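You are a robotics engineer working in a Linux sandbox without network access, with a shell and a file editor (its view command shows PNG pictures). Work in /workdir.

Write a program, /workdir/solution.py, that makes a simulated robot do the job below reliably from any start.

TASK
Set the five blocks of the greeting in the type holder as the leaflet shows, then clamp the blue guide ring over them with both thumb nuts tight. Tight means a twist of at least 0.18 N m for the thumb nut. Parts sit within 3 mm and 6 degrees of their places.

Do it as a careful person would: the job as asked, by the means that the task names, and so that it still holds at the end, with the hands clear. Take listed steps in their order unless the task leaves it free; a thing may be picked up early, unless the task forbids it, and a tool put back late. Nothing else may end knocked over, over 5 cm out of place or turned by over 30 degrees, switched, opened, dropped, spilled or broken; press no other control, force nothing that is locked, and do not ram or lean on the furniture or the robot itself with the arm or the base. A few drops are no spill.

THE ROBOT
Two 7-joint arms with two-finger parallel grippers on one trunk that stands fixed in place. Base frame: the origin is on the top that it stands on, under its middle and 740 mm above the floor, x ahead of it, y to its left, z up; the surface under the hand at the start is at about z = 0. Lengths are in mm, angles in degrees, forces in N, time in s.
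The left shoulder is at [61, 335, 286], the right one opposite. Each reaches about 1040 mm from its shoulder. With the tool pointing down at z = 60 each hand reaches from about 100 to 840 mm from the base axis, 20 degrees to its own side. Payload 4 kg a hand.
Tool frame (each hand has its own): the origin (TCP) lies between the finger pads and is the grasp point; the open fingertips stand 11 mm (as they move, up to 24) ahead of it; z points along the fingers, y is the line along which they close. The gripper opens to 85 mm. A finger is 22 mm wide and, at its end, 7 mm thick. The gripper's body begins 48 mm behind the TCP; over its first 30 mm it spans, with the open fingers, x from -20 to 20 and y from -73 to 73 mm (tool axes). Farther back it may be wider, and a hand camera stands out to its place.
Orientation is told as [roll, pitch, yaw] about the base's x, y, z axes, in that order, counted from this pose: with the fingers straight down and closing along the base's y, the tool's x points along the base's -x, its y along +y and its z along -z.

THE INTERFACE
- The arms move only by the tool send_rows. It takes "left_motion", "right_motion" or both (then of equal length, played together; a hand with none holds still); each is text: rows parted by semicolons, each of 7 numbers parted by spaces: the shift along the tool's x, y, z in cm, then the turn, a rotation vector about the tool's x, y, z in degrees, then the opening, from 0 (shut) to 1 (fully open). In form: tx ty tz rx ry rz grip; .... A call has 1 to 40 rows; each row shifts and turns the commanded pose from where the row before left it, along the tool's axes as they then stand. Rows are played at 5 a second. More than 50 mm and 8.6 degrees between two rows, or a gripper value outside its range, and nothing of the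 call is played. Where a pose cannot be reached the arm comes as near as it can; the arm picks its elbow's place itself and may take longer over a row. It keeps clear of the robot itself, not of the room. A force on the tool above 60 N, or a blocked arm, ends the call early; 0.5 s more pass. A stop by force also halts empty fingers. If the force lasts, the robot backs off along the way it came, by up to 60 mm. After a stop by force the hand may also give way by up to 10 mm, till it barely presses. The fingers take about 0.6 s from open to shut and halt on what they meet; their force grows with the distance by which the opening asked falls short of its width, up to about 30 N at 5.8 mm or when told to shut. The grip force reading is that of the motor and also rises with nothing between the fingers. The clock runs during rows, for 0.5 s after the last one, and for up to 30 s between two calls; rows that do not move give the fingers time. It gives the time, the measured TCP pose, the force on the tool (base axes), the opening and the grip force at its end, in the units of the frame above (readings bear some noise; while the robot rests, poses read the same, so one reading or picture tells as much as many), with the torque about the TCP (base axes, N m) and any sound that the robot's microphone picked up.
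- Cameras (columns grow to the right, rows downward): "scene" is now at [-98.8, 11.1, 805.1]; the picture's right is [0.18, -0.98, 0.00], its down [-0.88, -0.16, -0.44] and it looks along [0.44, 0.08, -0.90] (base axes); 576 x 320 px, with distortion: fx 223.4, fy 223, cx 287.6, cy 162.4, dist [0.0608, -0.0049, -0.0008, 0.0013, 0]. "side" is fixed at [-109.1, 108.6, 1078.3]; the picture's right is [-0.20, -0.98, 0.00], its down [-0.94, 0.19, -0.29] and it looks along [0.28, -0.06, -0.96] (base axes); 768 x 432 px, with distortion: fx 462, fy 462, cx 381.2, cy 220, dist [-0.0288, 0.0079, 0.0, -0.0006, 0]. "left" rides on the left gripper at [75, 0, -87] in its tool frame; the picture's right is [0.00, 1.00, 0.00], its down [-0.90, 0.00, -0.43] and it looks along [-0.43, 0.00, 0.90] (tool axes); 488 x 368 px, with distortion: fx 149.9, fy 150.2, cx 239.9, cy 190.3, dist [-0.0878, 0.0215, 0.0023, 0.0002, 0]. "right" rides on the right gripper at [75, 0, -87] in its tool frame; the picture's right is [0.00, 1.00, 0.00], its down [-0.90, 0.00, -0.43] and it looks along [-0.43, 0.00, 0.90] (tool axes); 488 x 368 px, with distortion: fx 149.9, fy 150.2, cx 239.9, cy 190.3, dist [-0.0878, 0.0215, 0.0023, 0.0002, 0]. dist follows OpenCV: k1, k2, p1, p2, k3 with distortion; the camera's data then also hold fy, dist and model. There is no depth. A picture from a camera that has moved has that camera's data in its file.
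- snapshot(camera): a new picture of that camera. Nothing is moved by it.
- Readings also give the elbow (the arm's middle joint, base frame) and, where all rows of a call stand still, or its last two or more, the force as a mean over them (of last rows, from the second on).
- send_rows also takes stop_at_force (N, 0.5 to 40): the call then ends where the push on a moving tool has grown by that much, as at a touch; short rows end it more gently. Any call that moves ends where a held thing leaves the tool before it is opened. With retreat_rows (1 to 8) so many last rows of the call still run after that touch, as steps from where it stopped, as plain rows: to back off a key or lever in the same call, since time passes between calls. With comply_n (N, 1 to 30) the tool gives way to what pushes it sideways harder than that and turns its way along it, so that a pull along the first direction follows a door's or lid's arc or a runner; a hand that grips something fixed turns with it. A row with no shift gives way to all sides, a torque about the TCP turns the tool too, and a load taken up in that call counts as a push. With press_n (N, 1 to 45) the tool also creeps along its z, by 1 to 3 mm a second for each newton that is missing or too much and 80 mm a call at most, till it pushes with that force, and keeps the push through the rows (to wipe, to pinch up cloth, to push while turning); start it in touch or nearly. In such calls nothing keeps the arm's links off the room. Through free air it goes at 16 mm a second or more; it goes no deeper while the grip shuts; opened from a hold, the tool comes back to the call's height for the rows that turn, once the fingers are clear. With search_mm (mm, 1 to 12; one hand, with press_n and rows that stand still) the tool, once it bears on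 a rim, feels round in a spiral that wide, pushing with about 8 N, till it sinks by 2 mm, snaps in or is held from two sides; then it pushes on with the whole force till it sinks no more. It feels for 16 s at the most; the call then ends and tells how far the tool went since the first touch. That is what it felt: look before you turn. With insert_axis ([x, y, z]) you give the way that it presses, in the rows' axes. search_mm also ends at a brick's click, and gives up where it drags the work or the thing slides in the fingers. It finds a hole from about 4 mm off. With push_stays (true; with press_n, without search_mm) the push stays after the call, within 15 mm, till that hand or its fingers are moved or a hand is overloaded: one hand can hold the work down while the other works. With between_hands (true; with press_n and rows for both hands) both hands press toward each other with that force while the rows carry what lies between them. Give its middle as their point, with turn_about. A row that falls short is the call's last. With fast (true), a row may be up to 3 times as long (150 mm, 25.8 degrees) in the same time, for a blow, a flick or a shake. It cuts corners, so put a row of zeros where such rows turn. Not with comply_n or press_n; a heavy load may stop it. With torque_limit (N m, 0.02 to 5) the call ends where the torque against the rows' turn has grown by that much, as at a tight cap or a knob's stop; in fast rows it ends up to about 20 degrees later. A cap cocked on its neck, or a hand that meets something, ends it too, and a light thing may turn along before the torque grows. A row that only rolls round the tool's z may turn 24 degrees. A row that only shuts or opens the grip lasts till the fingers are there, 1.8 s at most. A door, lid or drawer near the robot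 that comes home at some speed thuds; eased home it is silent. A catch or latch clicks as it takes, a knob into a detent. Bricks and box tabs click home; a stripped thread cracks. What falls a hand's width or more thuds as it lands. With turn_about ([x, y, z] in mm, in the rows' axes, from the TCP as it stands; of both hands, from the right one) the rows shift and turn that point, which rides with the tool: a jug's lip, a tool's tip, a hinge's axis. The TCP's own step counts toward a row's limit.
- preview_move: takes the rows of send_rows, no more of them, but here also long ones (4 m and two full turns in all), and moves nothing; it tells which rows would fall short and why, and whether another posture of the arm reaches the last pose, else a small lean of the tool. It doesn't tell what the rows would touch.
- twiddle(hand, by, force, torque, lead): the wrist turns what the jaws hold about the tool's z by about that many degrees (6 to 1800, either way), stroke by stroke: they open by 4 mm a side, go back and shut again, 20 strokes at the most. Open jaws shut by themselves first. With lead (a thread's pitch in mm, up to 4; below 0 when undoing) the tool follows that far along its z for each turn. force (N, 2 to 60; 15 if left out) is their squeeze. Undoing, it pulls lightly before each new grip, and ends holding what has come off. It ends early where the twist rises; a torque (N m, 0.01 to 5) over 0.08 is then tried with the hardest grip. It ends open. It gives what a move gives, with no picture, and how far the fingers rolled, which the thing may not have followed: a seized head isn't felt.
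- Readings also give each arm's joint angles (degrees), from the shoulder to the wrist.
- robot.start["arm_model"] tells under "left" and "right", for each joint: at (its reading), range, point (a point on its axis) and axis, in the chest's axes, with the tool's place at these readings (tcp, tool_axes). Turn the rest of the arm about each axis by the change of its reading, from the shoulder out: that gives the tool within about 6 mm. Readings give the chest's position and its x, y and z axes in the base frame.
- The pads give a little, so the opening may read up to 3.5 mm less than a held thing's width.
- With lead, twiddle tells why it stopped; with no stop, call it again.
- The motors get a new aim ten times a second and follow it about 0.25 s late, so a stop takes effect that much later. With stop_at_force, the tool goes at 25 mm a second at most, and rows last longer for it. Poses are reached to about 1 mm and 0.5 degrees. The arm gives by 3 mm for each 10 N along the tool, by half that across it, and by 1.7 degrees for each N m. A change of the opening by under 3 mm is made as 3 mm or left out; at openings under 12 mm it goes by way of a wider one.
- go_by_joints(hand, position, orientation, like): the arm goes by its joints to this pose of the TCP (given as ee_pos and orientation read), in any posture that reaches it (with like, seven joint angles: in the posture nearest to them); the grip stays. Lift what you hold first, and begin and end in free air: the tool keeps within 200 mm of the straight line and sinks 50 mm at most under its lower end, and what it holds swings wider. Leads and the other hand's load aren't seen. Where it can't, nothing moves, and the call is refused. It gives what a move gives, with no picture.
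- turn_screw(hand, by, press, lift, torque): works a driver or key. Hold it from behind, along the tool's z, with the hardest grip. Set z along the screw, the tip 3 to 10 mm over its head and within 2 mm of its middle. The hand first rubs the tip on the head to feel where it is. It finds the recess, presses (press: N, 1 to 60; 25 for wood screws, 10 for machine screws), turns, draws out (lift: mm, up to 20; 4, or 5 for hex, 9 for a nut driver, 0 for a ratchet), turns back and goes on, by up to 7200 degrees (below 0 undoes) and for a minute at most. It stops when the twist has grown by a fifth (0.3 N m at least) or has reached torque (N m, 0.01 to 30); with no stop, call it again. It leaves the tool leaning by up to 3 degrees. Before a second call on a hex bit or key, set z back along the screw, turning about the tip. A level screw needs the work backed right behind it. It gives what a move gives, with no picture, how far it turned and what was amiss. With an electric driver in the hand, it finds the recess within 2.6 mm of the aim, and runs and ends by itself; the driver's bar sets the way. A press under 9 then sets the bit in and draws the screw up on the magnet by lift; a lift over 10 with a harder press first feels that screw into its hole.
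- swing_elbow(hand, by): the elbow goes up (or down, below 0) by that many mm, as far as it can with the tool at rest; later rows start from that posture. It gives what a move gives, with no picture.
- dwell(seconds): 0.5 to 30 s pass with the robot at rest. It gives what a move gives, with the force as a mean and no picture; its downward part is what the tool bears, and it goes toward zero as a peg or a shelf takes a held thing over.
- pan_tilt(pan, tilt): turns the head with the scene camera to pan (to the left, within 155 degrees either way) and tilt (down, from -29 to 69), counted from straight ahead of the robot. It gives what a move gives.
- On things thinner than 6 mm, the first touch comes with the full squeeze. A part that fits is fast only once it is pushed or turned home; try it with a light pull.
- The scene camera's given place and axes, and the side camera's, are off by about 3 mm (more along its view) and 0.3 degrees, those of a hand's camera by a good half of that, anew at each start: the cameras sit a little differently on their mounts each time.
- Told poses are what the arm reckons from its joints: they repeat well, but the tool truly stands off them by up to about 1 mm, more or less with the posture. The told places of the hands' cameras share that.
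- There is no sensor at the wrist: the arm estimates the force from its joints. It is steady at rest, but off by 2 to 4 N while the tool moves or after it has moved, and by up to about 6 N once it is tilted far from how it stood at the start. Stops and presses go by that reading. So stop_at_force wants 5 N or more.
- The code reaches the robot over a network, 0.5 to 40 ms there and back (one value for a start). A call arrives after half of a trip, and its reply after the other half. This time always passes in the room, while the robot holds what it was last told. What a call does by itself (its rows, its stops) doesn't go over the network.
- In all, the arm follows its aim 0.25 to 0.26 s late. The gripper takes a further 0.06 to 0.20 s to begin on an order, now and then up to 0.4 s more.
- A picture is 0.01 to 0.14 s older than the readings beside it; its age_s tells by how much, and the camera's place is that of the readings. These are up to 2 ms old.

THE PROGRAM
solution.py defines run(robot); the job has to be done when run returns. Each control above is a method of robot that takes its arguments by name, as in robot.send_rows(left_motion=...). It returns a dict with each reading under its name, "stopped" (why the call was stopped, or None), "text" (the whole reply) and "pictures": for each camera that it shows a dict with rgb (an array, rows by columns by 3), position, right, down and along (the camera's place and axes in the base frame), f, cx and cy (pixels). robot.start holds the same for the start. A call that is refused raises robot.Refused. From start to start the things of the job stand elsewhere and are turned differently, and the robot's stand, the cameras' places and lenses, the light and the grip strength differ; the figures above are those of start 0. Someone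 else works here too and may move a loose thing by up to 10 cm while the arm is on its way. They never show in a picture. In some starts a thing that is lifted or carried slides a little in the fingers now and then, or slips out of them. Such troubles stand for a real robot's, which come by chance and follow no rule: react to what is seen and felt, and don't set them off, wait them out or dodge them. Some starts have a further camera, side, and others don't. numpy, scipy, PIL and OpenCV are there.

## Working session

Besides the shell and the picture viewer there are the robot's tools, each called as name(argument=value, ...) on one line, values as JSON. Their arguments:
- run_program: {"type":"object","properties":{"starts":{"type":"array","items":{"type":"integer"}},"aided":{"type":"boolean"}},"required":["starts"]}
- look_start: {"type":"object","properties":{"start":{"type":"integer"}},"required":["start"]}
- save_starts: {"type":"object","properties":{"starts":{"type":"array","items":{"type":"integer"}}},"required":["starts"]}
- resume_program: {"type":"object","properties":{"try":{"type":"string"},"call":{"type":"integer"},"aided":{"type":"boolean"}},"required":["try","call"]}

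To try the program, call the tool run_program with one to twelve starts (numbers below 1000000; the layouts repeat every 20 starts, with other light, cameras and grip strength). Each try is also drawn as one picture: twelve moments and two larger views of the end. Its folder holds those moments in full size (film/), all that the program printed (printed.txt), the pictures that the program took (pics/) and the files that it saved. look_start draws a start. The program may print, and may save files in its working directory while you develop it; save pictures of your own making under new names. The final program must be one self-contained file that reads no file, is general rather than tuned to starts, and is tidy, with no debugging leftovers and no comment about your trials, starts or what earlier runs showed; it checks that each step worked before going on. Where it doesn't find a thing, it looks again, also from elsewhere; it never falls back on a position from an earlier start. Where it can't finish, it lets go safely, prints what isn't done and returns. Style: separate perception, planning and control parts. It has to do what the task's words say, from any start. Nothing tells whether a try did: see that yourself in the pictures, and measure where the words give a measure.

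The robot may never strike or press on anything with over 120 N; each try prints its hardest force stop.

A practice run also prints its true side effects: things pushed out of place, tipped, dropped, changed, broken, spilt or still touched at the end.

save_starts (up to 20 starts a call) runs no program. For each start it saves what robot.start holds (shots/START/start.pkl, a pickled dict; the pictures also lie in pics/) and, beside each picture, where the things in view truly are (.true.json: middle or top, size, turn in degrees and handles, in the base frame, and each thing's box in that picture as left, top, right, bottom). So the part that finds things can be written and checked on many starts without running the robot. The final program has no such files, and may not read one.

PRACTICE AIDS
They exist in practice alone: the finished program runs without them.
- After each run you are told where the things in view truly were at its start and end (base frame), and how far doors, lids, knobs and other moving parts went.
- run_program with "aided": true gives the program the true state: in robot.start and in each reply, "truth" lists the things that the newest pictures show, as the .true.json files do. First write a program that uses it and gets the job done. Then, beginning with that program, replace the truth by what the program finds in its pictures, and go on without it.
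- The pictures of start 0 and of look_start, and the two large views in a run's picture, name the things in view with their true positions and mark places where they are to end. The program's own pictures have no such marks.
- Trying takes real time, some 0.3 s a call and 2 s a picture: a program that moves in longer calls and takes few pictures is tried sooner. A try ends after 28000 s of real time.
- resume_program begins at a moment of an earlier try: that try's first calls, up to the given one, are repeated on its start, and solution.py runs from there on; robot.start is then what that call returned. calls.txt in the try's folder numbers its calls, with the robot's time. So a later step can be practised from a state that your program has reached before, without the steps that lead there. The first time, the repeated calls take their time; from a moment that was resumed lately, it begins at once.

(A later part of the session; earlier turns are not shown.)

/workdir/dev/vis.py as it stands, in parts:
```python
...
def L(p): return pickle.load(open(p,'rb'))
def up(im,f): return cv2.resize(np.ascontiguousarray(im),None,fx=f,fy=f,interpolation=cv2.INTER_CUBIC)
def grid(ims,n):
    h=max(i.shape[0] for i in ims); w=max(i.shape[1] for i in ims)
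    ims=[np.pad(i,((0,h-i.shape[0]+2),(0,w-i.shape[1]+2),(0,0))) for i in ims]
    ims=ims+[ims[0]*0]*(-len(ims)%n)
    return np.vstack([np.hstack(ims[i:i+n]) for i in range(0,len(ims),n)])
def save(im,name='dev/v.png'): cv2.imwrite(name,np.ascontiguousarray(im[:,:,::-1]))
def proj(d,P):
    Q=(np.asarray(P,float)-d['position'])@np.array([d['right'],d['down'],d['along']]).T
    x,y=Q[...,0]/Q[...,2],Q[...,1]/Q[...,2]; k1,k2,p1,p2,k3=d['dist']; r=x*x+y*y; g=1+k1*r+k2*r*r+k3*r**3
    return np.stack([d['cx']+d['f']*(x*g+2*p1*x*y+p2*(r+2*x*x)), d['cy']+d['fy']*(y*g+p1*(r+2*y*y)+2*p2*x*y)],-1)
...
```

View /workdir/dev/v.png

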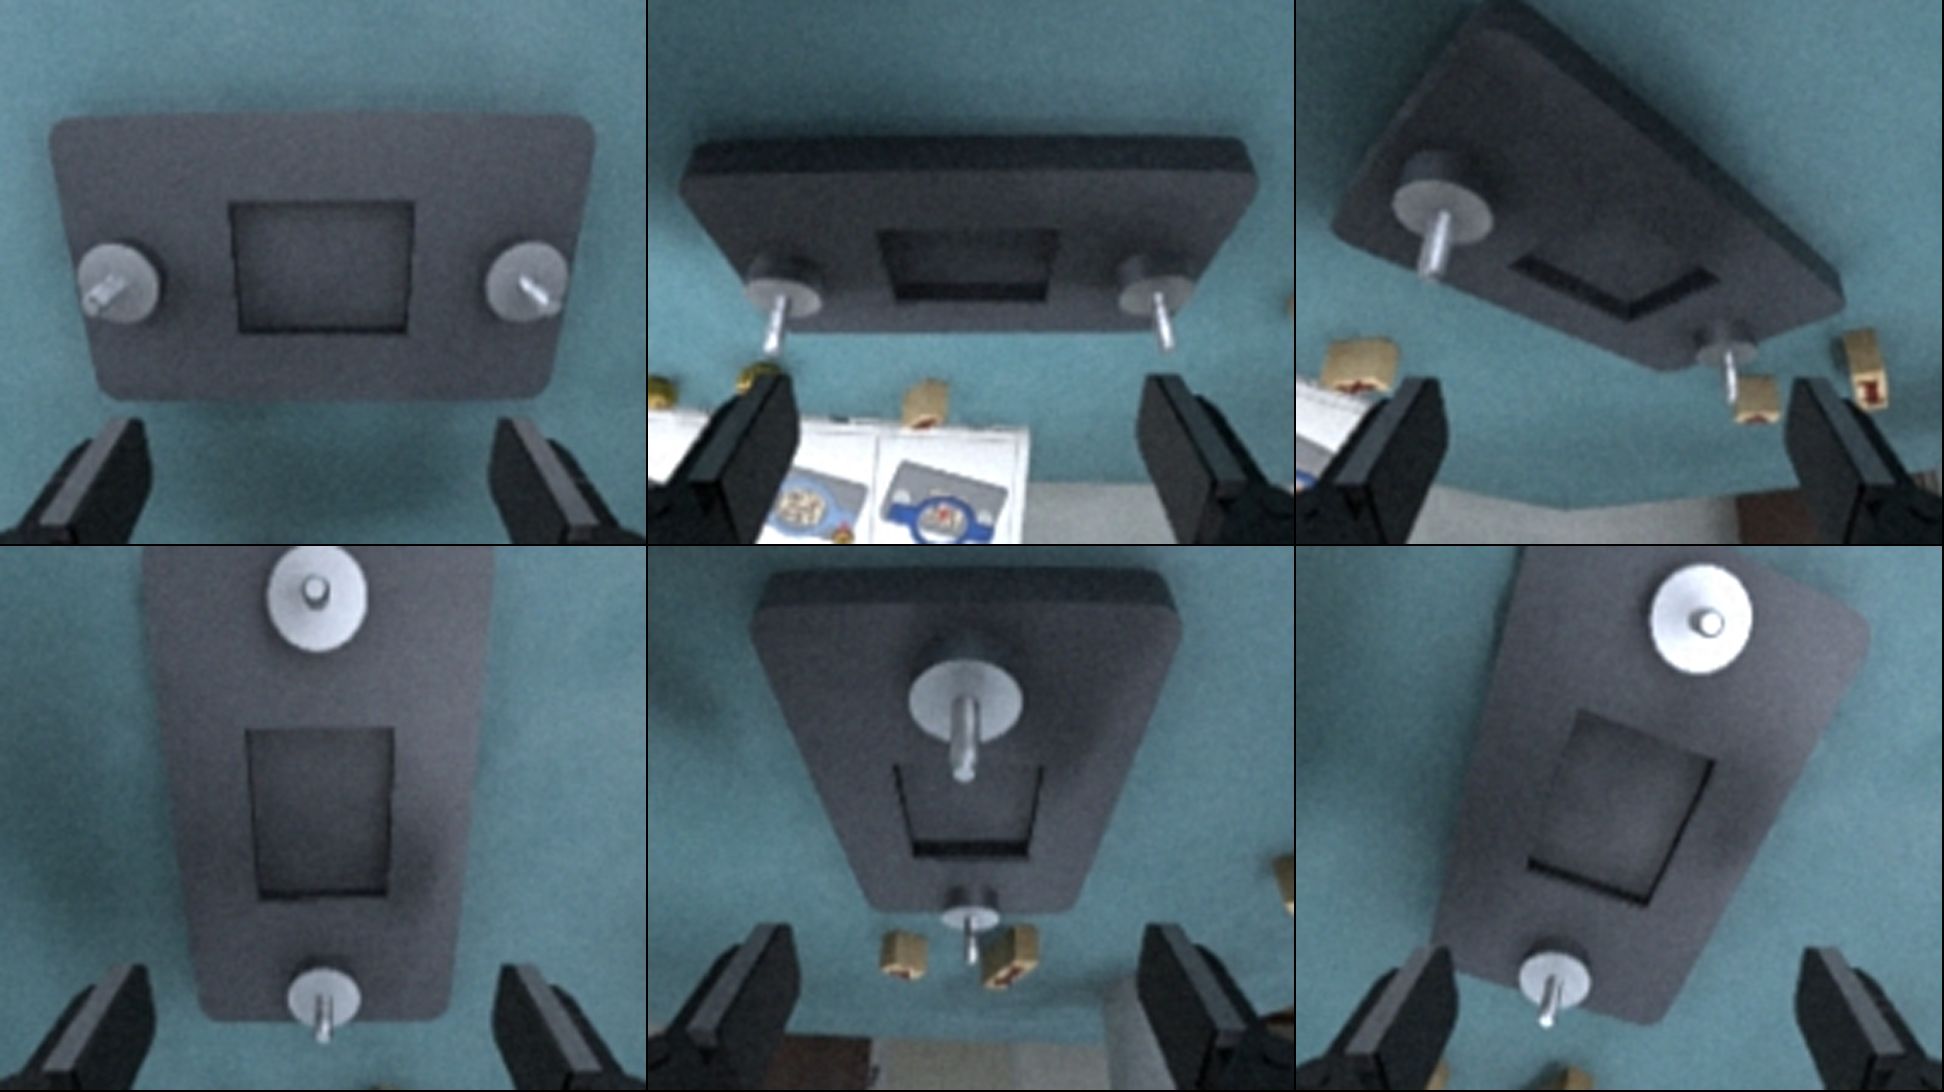

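```bash
cd /workdir; cat > dev/geo.py <<'E'
import sys; sys.path.insert(0,'dev')
from vis import *
from scipy.optimize import least_squares
from scipy.spatial.transform import Rotation as Rot
from scipy.ndimage import map_coordinates, gaussian_filter1d
def rect(a,b,z,n,m=4):
    P=[];N=[]
    for s in (1,-1):
        t=np.linspace(-1,1,n)
        P+=[np.c_[t*(a-m),t*0+s*b,t*0+z],np.c_[t*0+s*a,t*(b-m),t*0+z]]
        N+=[np.c_[t*0,t*0+s,t*0],np.c_[t*0+s,t*0,t*0]]
    return np.vstack(P),np.vstack(N)
def circ(x,y,r,z,n):
    t=np.arange(n)*2*np.pi/n; N=np.c_[np.cos(t),np.sin(t),t*0]
    return N*r+[x,y,z],N
def adj(d,m,e=np.zeros(3)):
    d=dict(d); R=d['R']; W=Rot.from_rotvec(R@np.radians(m[3:])).as_matrix()
    d['position']=d['position']+R@m[:3]+e
    for k in ('right','down','along'): d[k]=W@d[k]
    return d
def fit(model,p0,views,free,sig=0.4,fingers=True,its=(3,2,1.5,1.2,1.2)):
    p=dict(p0); nv=len(views); x=np.r_[[p[k] for k in free],np.zeros(6+3*nv)]; nf=len(free)
    def cams(x): return [adj(d,x[nf:nf+6],x[nf+6+3*i:nf+9+3*i]) for i,d in enumerate(views)]
    def par(x): q=dict(p); q.update(zip(free,x)); return q
    def pts(q,d):
        a=np.radians(q['yaw']); W=Rot.from_rotvec([0,0,a]).as_matrix(); c=np.array([q['x'],q['y'],0])
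        P,N,vis=model(q,W.T@(d['position']-c)); return P@W.T+c,N@W.T,vis
    for r in its:
        obs=[]
        for d in cams(x):
            P,N,vis=pts(par(x),d); u=proj(d,P); T=np.cross([0,0,1.],N)
            T[vis==2]=[0,0,1]
            t=proj(d,P+.1*T)-u; t/=np.linalg.norm(t,axis=1)[:,None]; n=np.c_[t[:,1],-t[:,0]]
            o=np.arange(-r-1,r+1.01,.1); im=d['rgb'].astype(float); pr=0
            for k in (-1,0,1):
                S=u[:,None]+n[:,None]*o[:,None]+k*t[:,None]
                pr=pr+np.stack([map_coordinates(im[...,c],[S[...,1],S[...,0]],order=3,mode='nearest') for c in range(3)],-1)/3
            g=np.linalg.norm(gaussian_filter1d(pr,4,axis=1,order=1),axis=2)[:,10:-10]*10; i=g.argmax(1); gm=g.max(1)
            ok=(vis>0)&(i>0)&(i<g.shape[1]-1)&(gm>7)&(u[:,1]>3)&(u[:,0]>3)&(u[:,0]<484)
            if fingers: ok&=(u[:,1]<208)|((abs(u[:,0]-240)<48)&(u[:,1]<250))
            obs.append((ok,(u+n*o[10:-10][i][:,None])[ok],n[ok],np.minimum(gm[ok]/25,1)))
        def res(x):
            out=[((proj(d,pts(par(x),d)[0][ok])-m)*n).sum(1)*w/.25 for d,(ok,m,n,w) in zip(cams(x),obs)]
            return np.r_[np.concatenate(out),x[nf:nf+3]/2*3,x[nf+3:nf+6]/.2*3,x[nf+6:]/sig*3]
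        s=least_squares(res,x,loss='soft_l1'); x=s.x
    print({k:round(float(v),2) for k,v in zip(free,x)},'mount',x[nf:nf+6],'rms px',np.median(abs(s.fun))*.25*1.48); print(x[nf+6:].reshape(-1,3).T)
    ims=[]
    for d,(ok,m,n,w) in zip(cams(x),obs):
        q=par(x); c=proj(d,[q['x'],q['y'],15]).astype(int); im=np.pad(d['rgb'],((100,100),(100,100),(0,0)))
        im=up(im[c[1]+20:c[1]+180,c[0]+5:c[0]+195],4).copy(); P,N,vis=pts(q,d)
        for u,k in zip(proj(d,P[vis>0]),ok[vis>0]):
            cv2.circle(im,tuple(np.round((u-c+[95,80]+.5)*4-.5).astype(int).tolist()),1,(255,0,0) if k else (255,255,0),-1)
        ims.append(im)
    return par(x),ims
def holder(q,c):
    out=[]
    def add(P,N,v): out.append((P,N,np.broadcast_to(v,len(P)).astype(int)))
    add(*rect(q['L']/2,q['W']/2,q['h'],16,9),1)
    P,N=rect(q['L']/2,q['W']/2,q['z0'],16,9); add(P,N,((c-P)*N).sum(1)>25)
    P,N=rect(q['pl']/2,q['pw']/2,q['h'],12,2); add(P,N,((c-P)*N).sum(1)<-45)
    P,N=rect(q['pl']/2,q['pw']/2,q['pz'],12,8); add(P,N,((c-P)*N).sum(1)<-45)
    for s in (1,-1):
        add(*circ(s*q['s'],0,q['cr'],q['cz'],30),1)
        w=np.cross([0,0,1.],c-[s*q['s'],0,0]); far=np.linalg.norm(w)>60; w/=np.linalg.norm(w)
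        for k in (1,-1):
            z=np.linspace(27,40,8); add(np.c_[z*0+s*q['s'],z*0,z]+k*w*q['sr'],np.tile(k*w,(8,1)),2*far)
    return [np.concatenate(a) for a in zip(*out)]
if __name__=='__main__':
    V=[L(f'runs/004_start0/h{n}.pkl') for n in range(6)]+[L(f'runs/003_start0/holder{n}.pkl') for n in range(2)]
    p=dict(x=253,y=108,yaw=-79,L=156,W=92,h=12,z0=0,pl=56,pw=44,pz=6,s=60,cr=12,cz=22,sr=2.5)
    q,ims=fit(holder,p,V,[k for k in p])
    save(grid(ims[:4],2))
E
python3 dev/geo.py
```

```text
{'x': 252.7, 'y': 108.38, 'yaw': -78.6, 'L': 154.28, 'W': 90.88, 'h': 14.48, 'z0': 1.93, 'pl': 53.31, 'pw': 42.01, 'pz': 6.29, 's': 59.33, 'cr': 11.98, 'cz': 24.37, 'sr': 1.1} mount [ 0.57  1.63 -0.96 -0.07 -0.23  0.03] rms px 0.16123126792828946
[[-0.17  0.19 -0.02  0.37 -0.13 -0.02 -0.21  0.22]
 [ 0.11 -0.06 -0.07 -0.05  0.07 -0.02  0.02  0.03]
 [ 0.18  0.09  0.01 -0.19  0.04 -0.15  0.16 -0.28]]
```

View /workdir/dev/v.png

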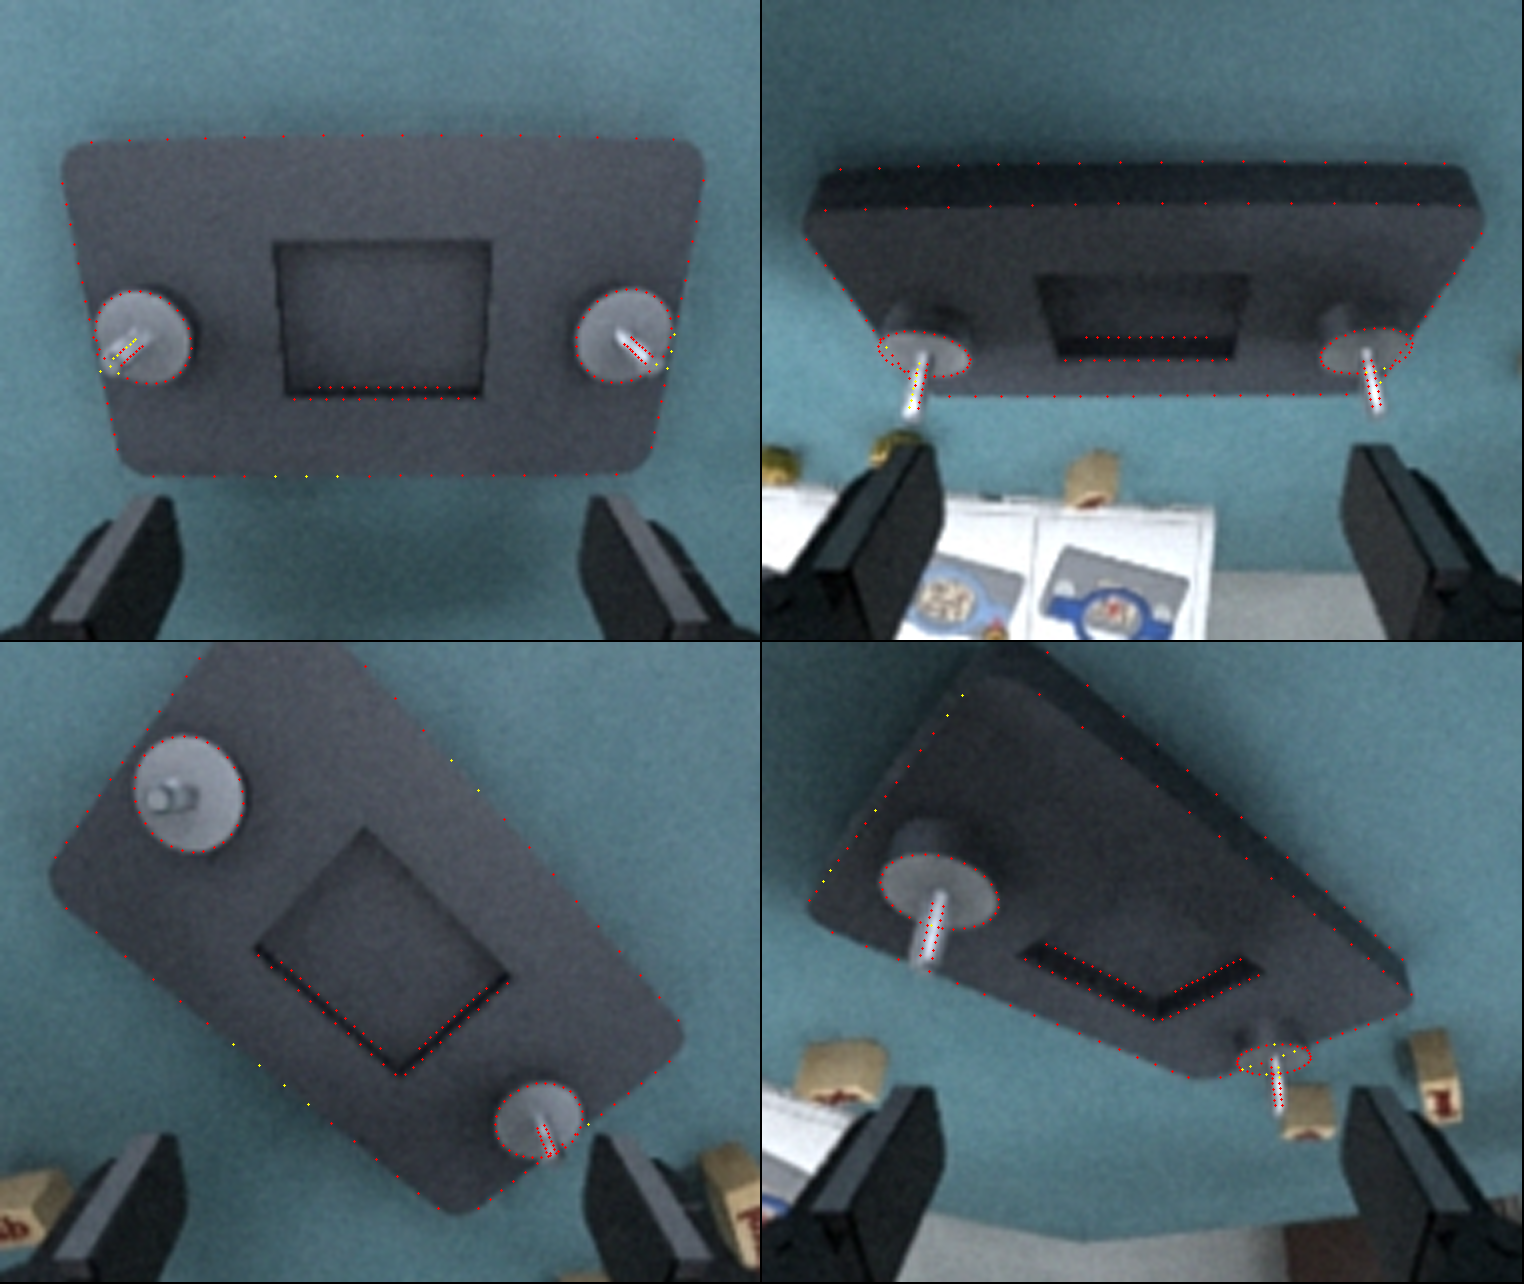

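```bash
cd /workdir; cat > dev/geo2.py <<'E'
from geo import *
V=[L(f'runs/004_start0/h{n}.pkl') for n in range(6)]+[L(f'runs/003_start0/holder{n}.pkl') for n in range(2)]
p=dict(x=253,y=108,yaw=-79,L=156,W=92,h=13,z0=0,pl=55,pw=43,pz=5,s=60,cr=12,cz=23,sr=2.5)
q,ims=fit(holder,p,V,[k for k in p if k not in('L','W','z0')])
def ring(q,c):
    out=[]
    def add(P,N,v): out.append((P,N,np.broadcast_to(v,len(P)).astype(int)))
    P,N=circ(0,0,q['ro'],q['h'],60); add(P,N,abs(P[:,1])>20)
    P,N=circ(0,0,q['ri'],q['h'],60); add(P,N,1)
    P,N=circ(0,0,q['ri'],q['z0'],60); add(P,N,((c-P)*N).sum(1)<-70)
    for s in (1,-1):
        add(*circ(s*q['s'],0,q['hr'],q['h'],16),1)
        P,N=rect(14,q['tw']/2,q['h'],8,5); P=P+[s*(q['L']/2-14),0,0]; add(P,N,N[:,0]*s>-.5)
    return [np.concatenate(a) for a in zip(*out)]
V=[L(f'runs/004_start0/g{n}.pkl') for n in range(4)]+[L(f'runs/003_start0/ring0.pkl')]
p=dict(x=267,y=-141,yaw=-101,L=148,ro=45,ri=36,h=18,z0=12,s=60,hr=3.3,tw=28)
q,ims=fit(ring,p,V,[k for k in p if k!='h'])
save(grid(ims[:4],2))
def block(q,c):
    P,N=rect(q['L']/2,q['W']/2,23,12,2); return P,N,np.ones(len(P),int)
for n,x,y,yaw,l in (('lovely',202,253,-97,54),('heart',263,259,-33,23),('day',405,109,158,31),('a',102,133,146,18)):
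    fit(block,dict(x=x,y=y+1.5,yaw=yaw,L=l,W=14),[adj(L(f'runs/003_start0/{n}.pkl'),np.array([.57,1.63,-2,-.07,-.23,0]))],['x','y','yaw','L','W'])
E
python3 dev/geo2.py | grep -v '^ *\['
```

```text
{'x': 252.29, 'y': 108.75, 'yaw': -78.6, 'h': 12.78, 'pl': 53.89, 'pw': 42.47, 'pz': 4.52, 's': 60.02, 'cr': 12.12, 'cz': 22.77, 'sr': 1.13} mount [ 1.66  2.11 -1.01 -0.05 -0.26  0.03] rms px 0.1580440728300329
{'x': 267.02, 'y': -140.84, 'yaw': -100.88, 'L': 146.41, 'ro': 44.55, 'ri': 34.81, 'z0': 18.02, 's': 59.43, 'hr': 3.13, 'tw': 27.77} mount [ 0.41  1.71 -1.94 -0.04 -0.27  0.01] rms px 0.14936403367271825
{'x': 201.38, 'y': 254.07, 'yaw': -97.47, 'L': 53.87, 'W': 14.1} mount [ 0.  0.  0.  0. -0. -0.] rms px 0.12707542054555862
{'x': 262.68, 'y': 259.9, 'yaw': -33.38, 'L': 22.9, 'W': 14.07} mount [ 0.  0.  0. -0.  0. -0.] rms px 0.0362533350009989
{'x': 404.22, 'y': 108.85, 'yaw': 158.68, 'L': 30.85, 'W': 14.93} mount [ 0.  0.  0.  0. -0. -0.] rms px 0.11996136933961311
{'x': 101.06, 'y': 133.16, 'yaw': 145.97, 'L': 17.99, 'W': 14.0} mount [ 0. -0.  0. -0.  0. -0.] rms px 0.027531109849248656
```

View /workdir/dev/v.png

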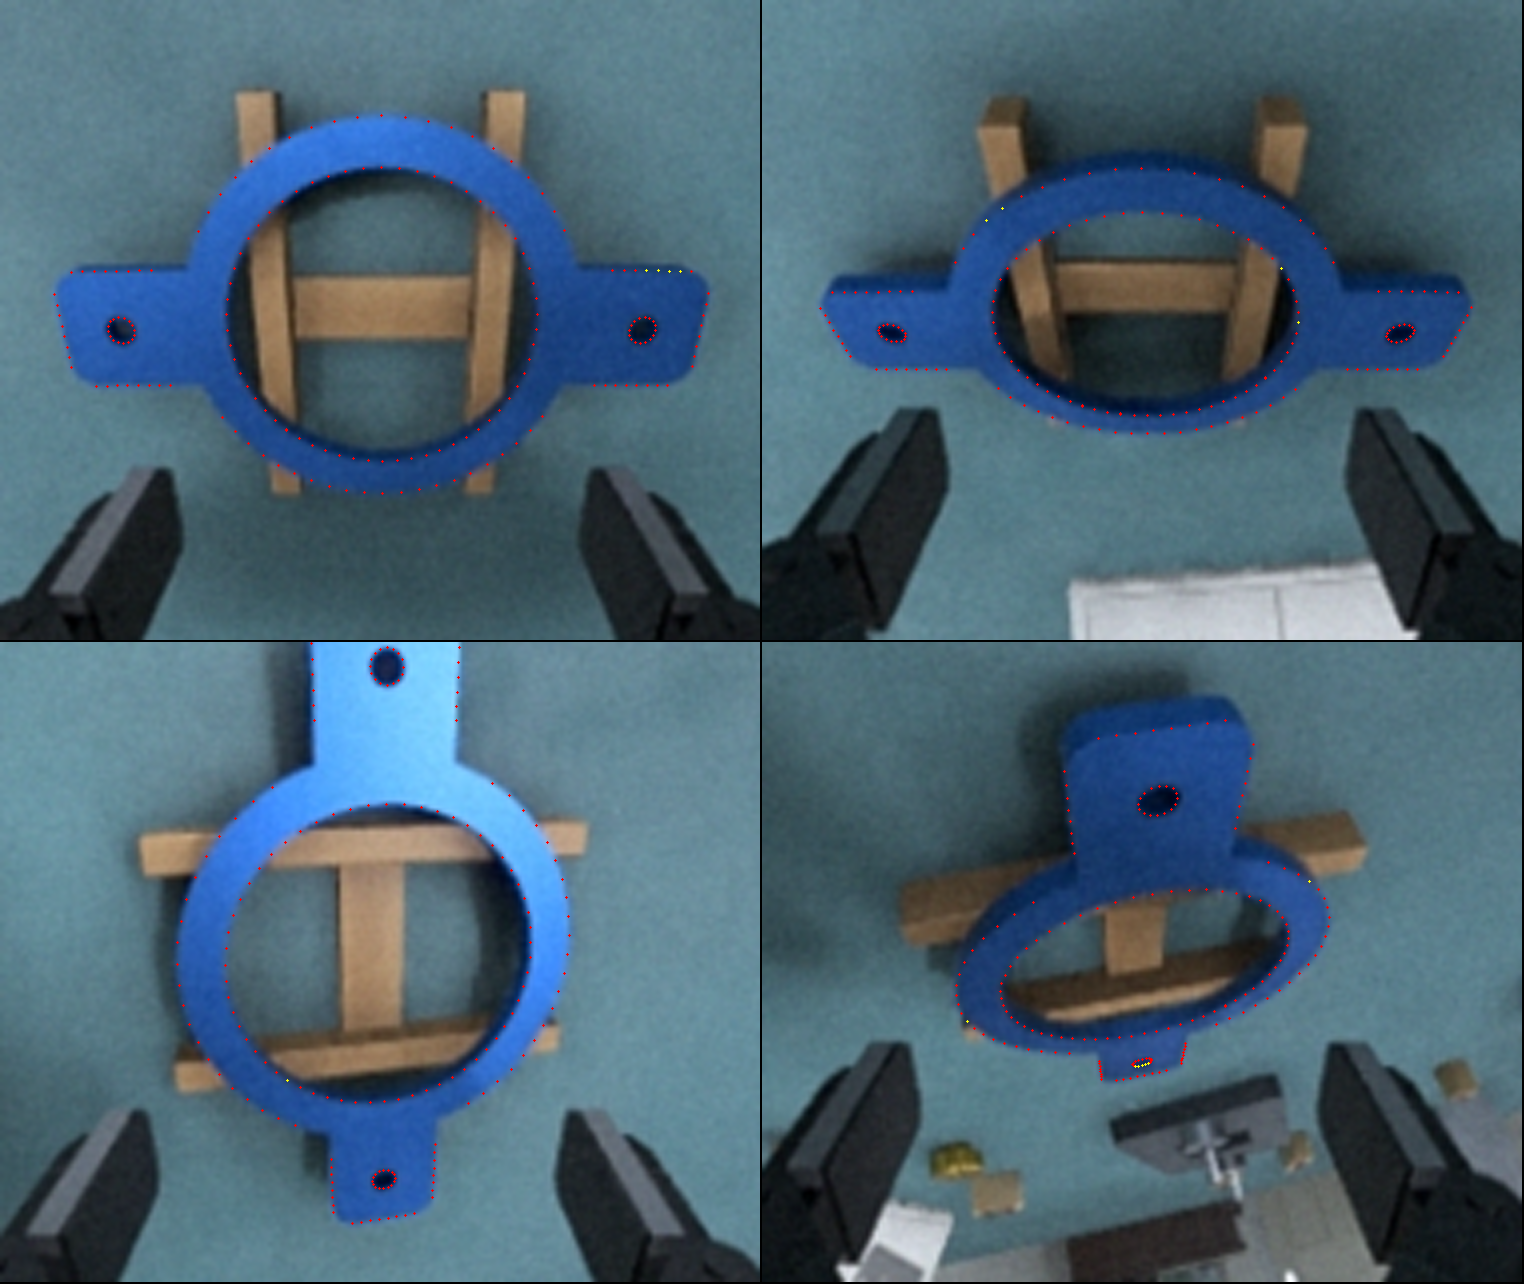

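```bash
cd /workdir; cat > dev/truth.py <<'E'
import json,glob,pickle,numpy as np
def truth(s):
    th={}
    for f in glob.glob(f'/workdir/shots/{s}/pics/*.true.json'):
        for t in json.load(open(f))['things']: th[(t['name'],tuple(t['centre']))]=t
    return [th[k] for k in sorted(th)]
def start(s): return pickle.load(open(f'/workdir/shots/{s}/start.pkl','rb'))
E
python3 -c "
import sys; sys.path.insert(0,'dev')
from truth import *
for s in range(20):
    d=start(s); o='%2d '%s
    for side,y in (('left',330),('right',-330)):
        p=d[side+'_ee_pos']; az=np.degrees(np.arctan2(p[1]-y,p[0]-60)); q=d[side+'_joint angles']
        o+='%s phi %4.0f q3 %4.0f q7 %5.0f | '%(side[0],180-az,q[2],q[6])
    for t in truth(s):
        if t['name'] in('leaflet','ring rest'): continue
        c=t['centre']; l,r=[np.hypot(c[0]-60,c[1]-y) for y in (330,-330)]
        k=('L' if 255<l<720 else '')+('R' if 255<r<720 else '')
        if 'holder' in t['name'] or len(k)<1: o+=' %s(%d,%d)'%(t['name'][:6],l,r)
        else: o+=' %-2s'%k
    print(o)
"
```

```text
 0 l phi  164 q3   52 q7  -143 | r phi  137 q3   -6 q7   135 |  LR LR LR R  R  R  LR LR type h(294,478)
 1 l phi  148 q3   28 q7  -144 | r phi  131 q3    5 q7   133 |  day ty(252,803) LR R  LR LR L  LR LR type h(387,607)
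 2 l phi  209 q3  -29 q7   141 | r phi  175 q3  -65 q7   148 |  LR LR LR LR LR LR L  LR type h(433,300)
 3 l phi  153 q3   38 q7  -138 | r phi  130 q3    0 q7   130 |  L  LR L  L  LR LR R  LR type h(259,547)
 4 l phi  152 q3   38 q7  -139 | r phi  128 q3    0 q7   128 |  L  R  L  L  L  LR LR thumb (203,744) type h(296,822)
 5 l phi  143 q3   18 q7  -136 | r phi  130 q3   -1 q7   129 |  LR LR L  L  L  LR R  LR type h(384,731)
 6 l phi  209 q3  -32 q7   141 | r phi  173 q3  -80 q7   142 |  LR LR LR LR R  LR L  LR type h(426,376)
 7 l phi  147 q3   28 q7  -140 | r phi  129 q3    0 q7   130 |  L  R  L  L  L  L  L  L  type h(324,701)
 8 l phi  155 q3   35 q7  -148 | r phi  128 q3    2 q7   128 |  LR LR LR L  LR shorte(209,773) R  LR type h(290,677)
 9 l phi  148 q3   27 q7  -145 | r phi  130 q3    1 q7   131 |  R  LR LR heart (196,757) L  L  R  LR type h(231,598)
10 l phi  140 q3   24 q7  -132 | r phi  131 q3    6 q7   134 |  L  LR LR L  LR L  R  LR type h(384,856)
11 l phi  159 q3   55 q7  -146 | r phi  132 q3    0 q7   132 |  L  LR L  L  L  L  R  R  type h(380,693)
12 l phi  155 q3   36 q7  -144 | r phi  128 q3    0 q7   129 |  L  LR L  LR R  L  R  R  type h(342,658)
13 l phi  191 q3 -103 q7   128 | r phi  145 q3  -20 q7   137 |  LR L  LR LR LR LR R  LR type h(370,409)
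14 l phi  230 q3  -12 q7   126 | r phi  198 q3   64 q7  -142 |  L  R  L  LR LR L  L  R  type h(860,254)
15 l phi  159 q3   53 q7  -143 | r phi  133 q3   -0 q7   133 |  L  LR L  L  LR R  R  LR type h(387,616)
16 l phi  142 q3   28 q7  -133 | r phi  133 q3   -1 q7   133 |  L  R  LR L  L  L  L  LR type h(215,795)
17 l phi  155 q3   38 q7  -142 | r phi  128 q3    0 q7   128 |  L  LR L  L  L  L  LR LR type h(368,782)
18 l phi  219 q3  -18 q7   137 | r phi  172 q3   68 q7   132 |  LR LR LR LR LR LR LR LR type h(528,224)
19 l phi  150 q3   28 q7  -139 | r phi  129 q3    0 q7   129 |  L  LR L  LR L  L  LR LR type h(148,611)
```

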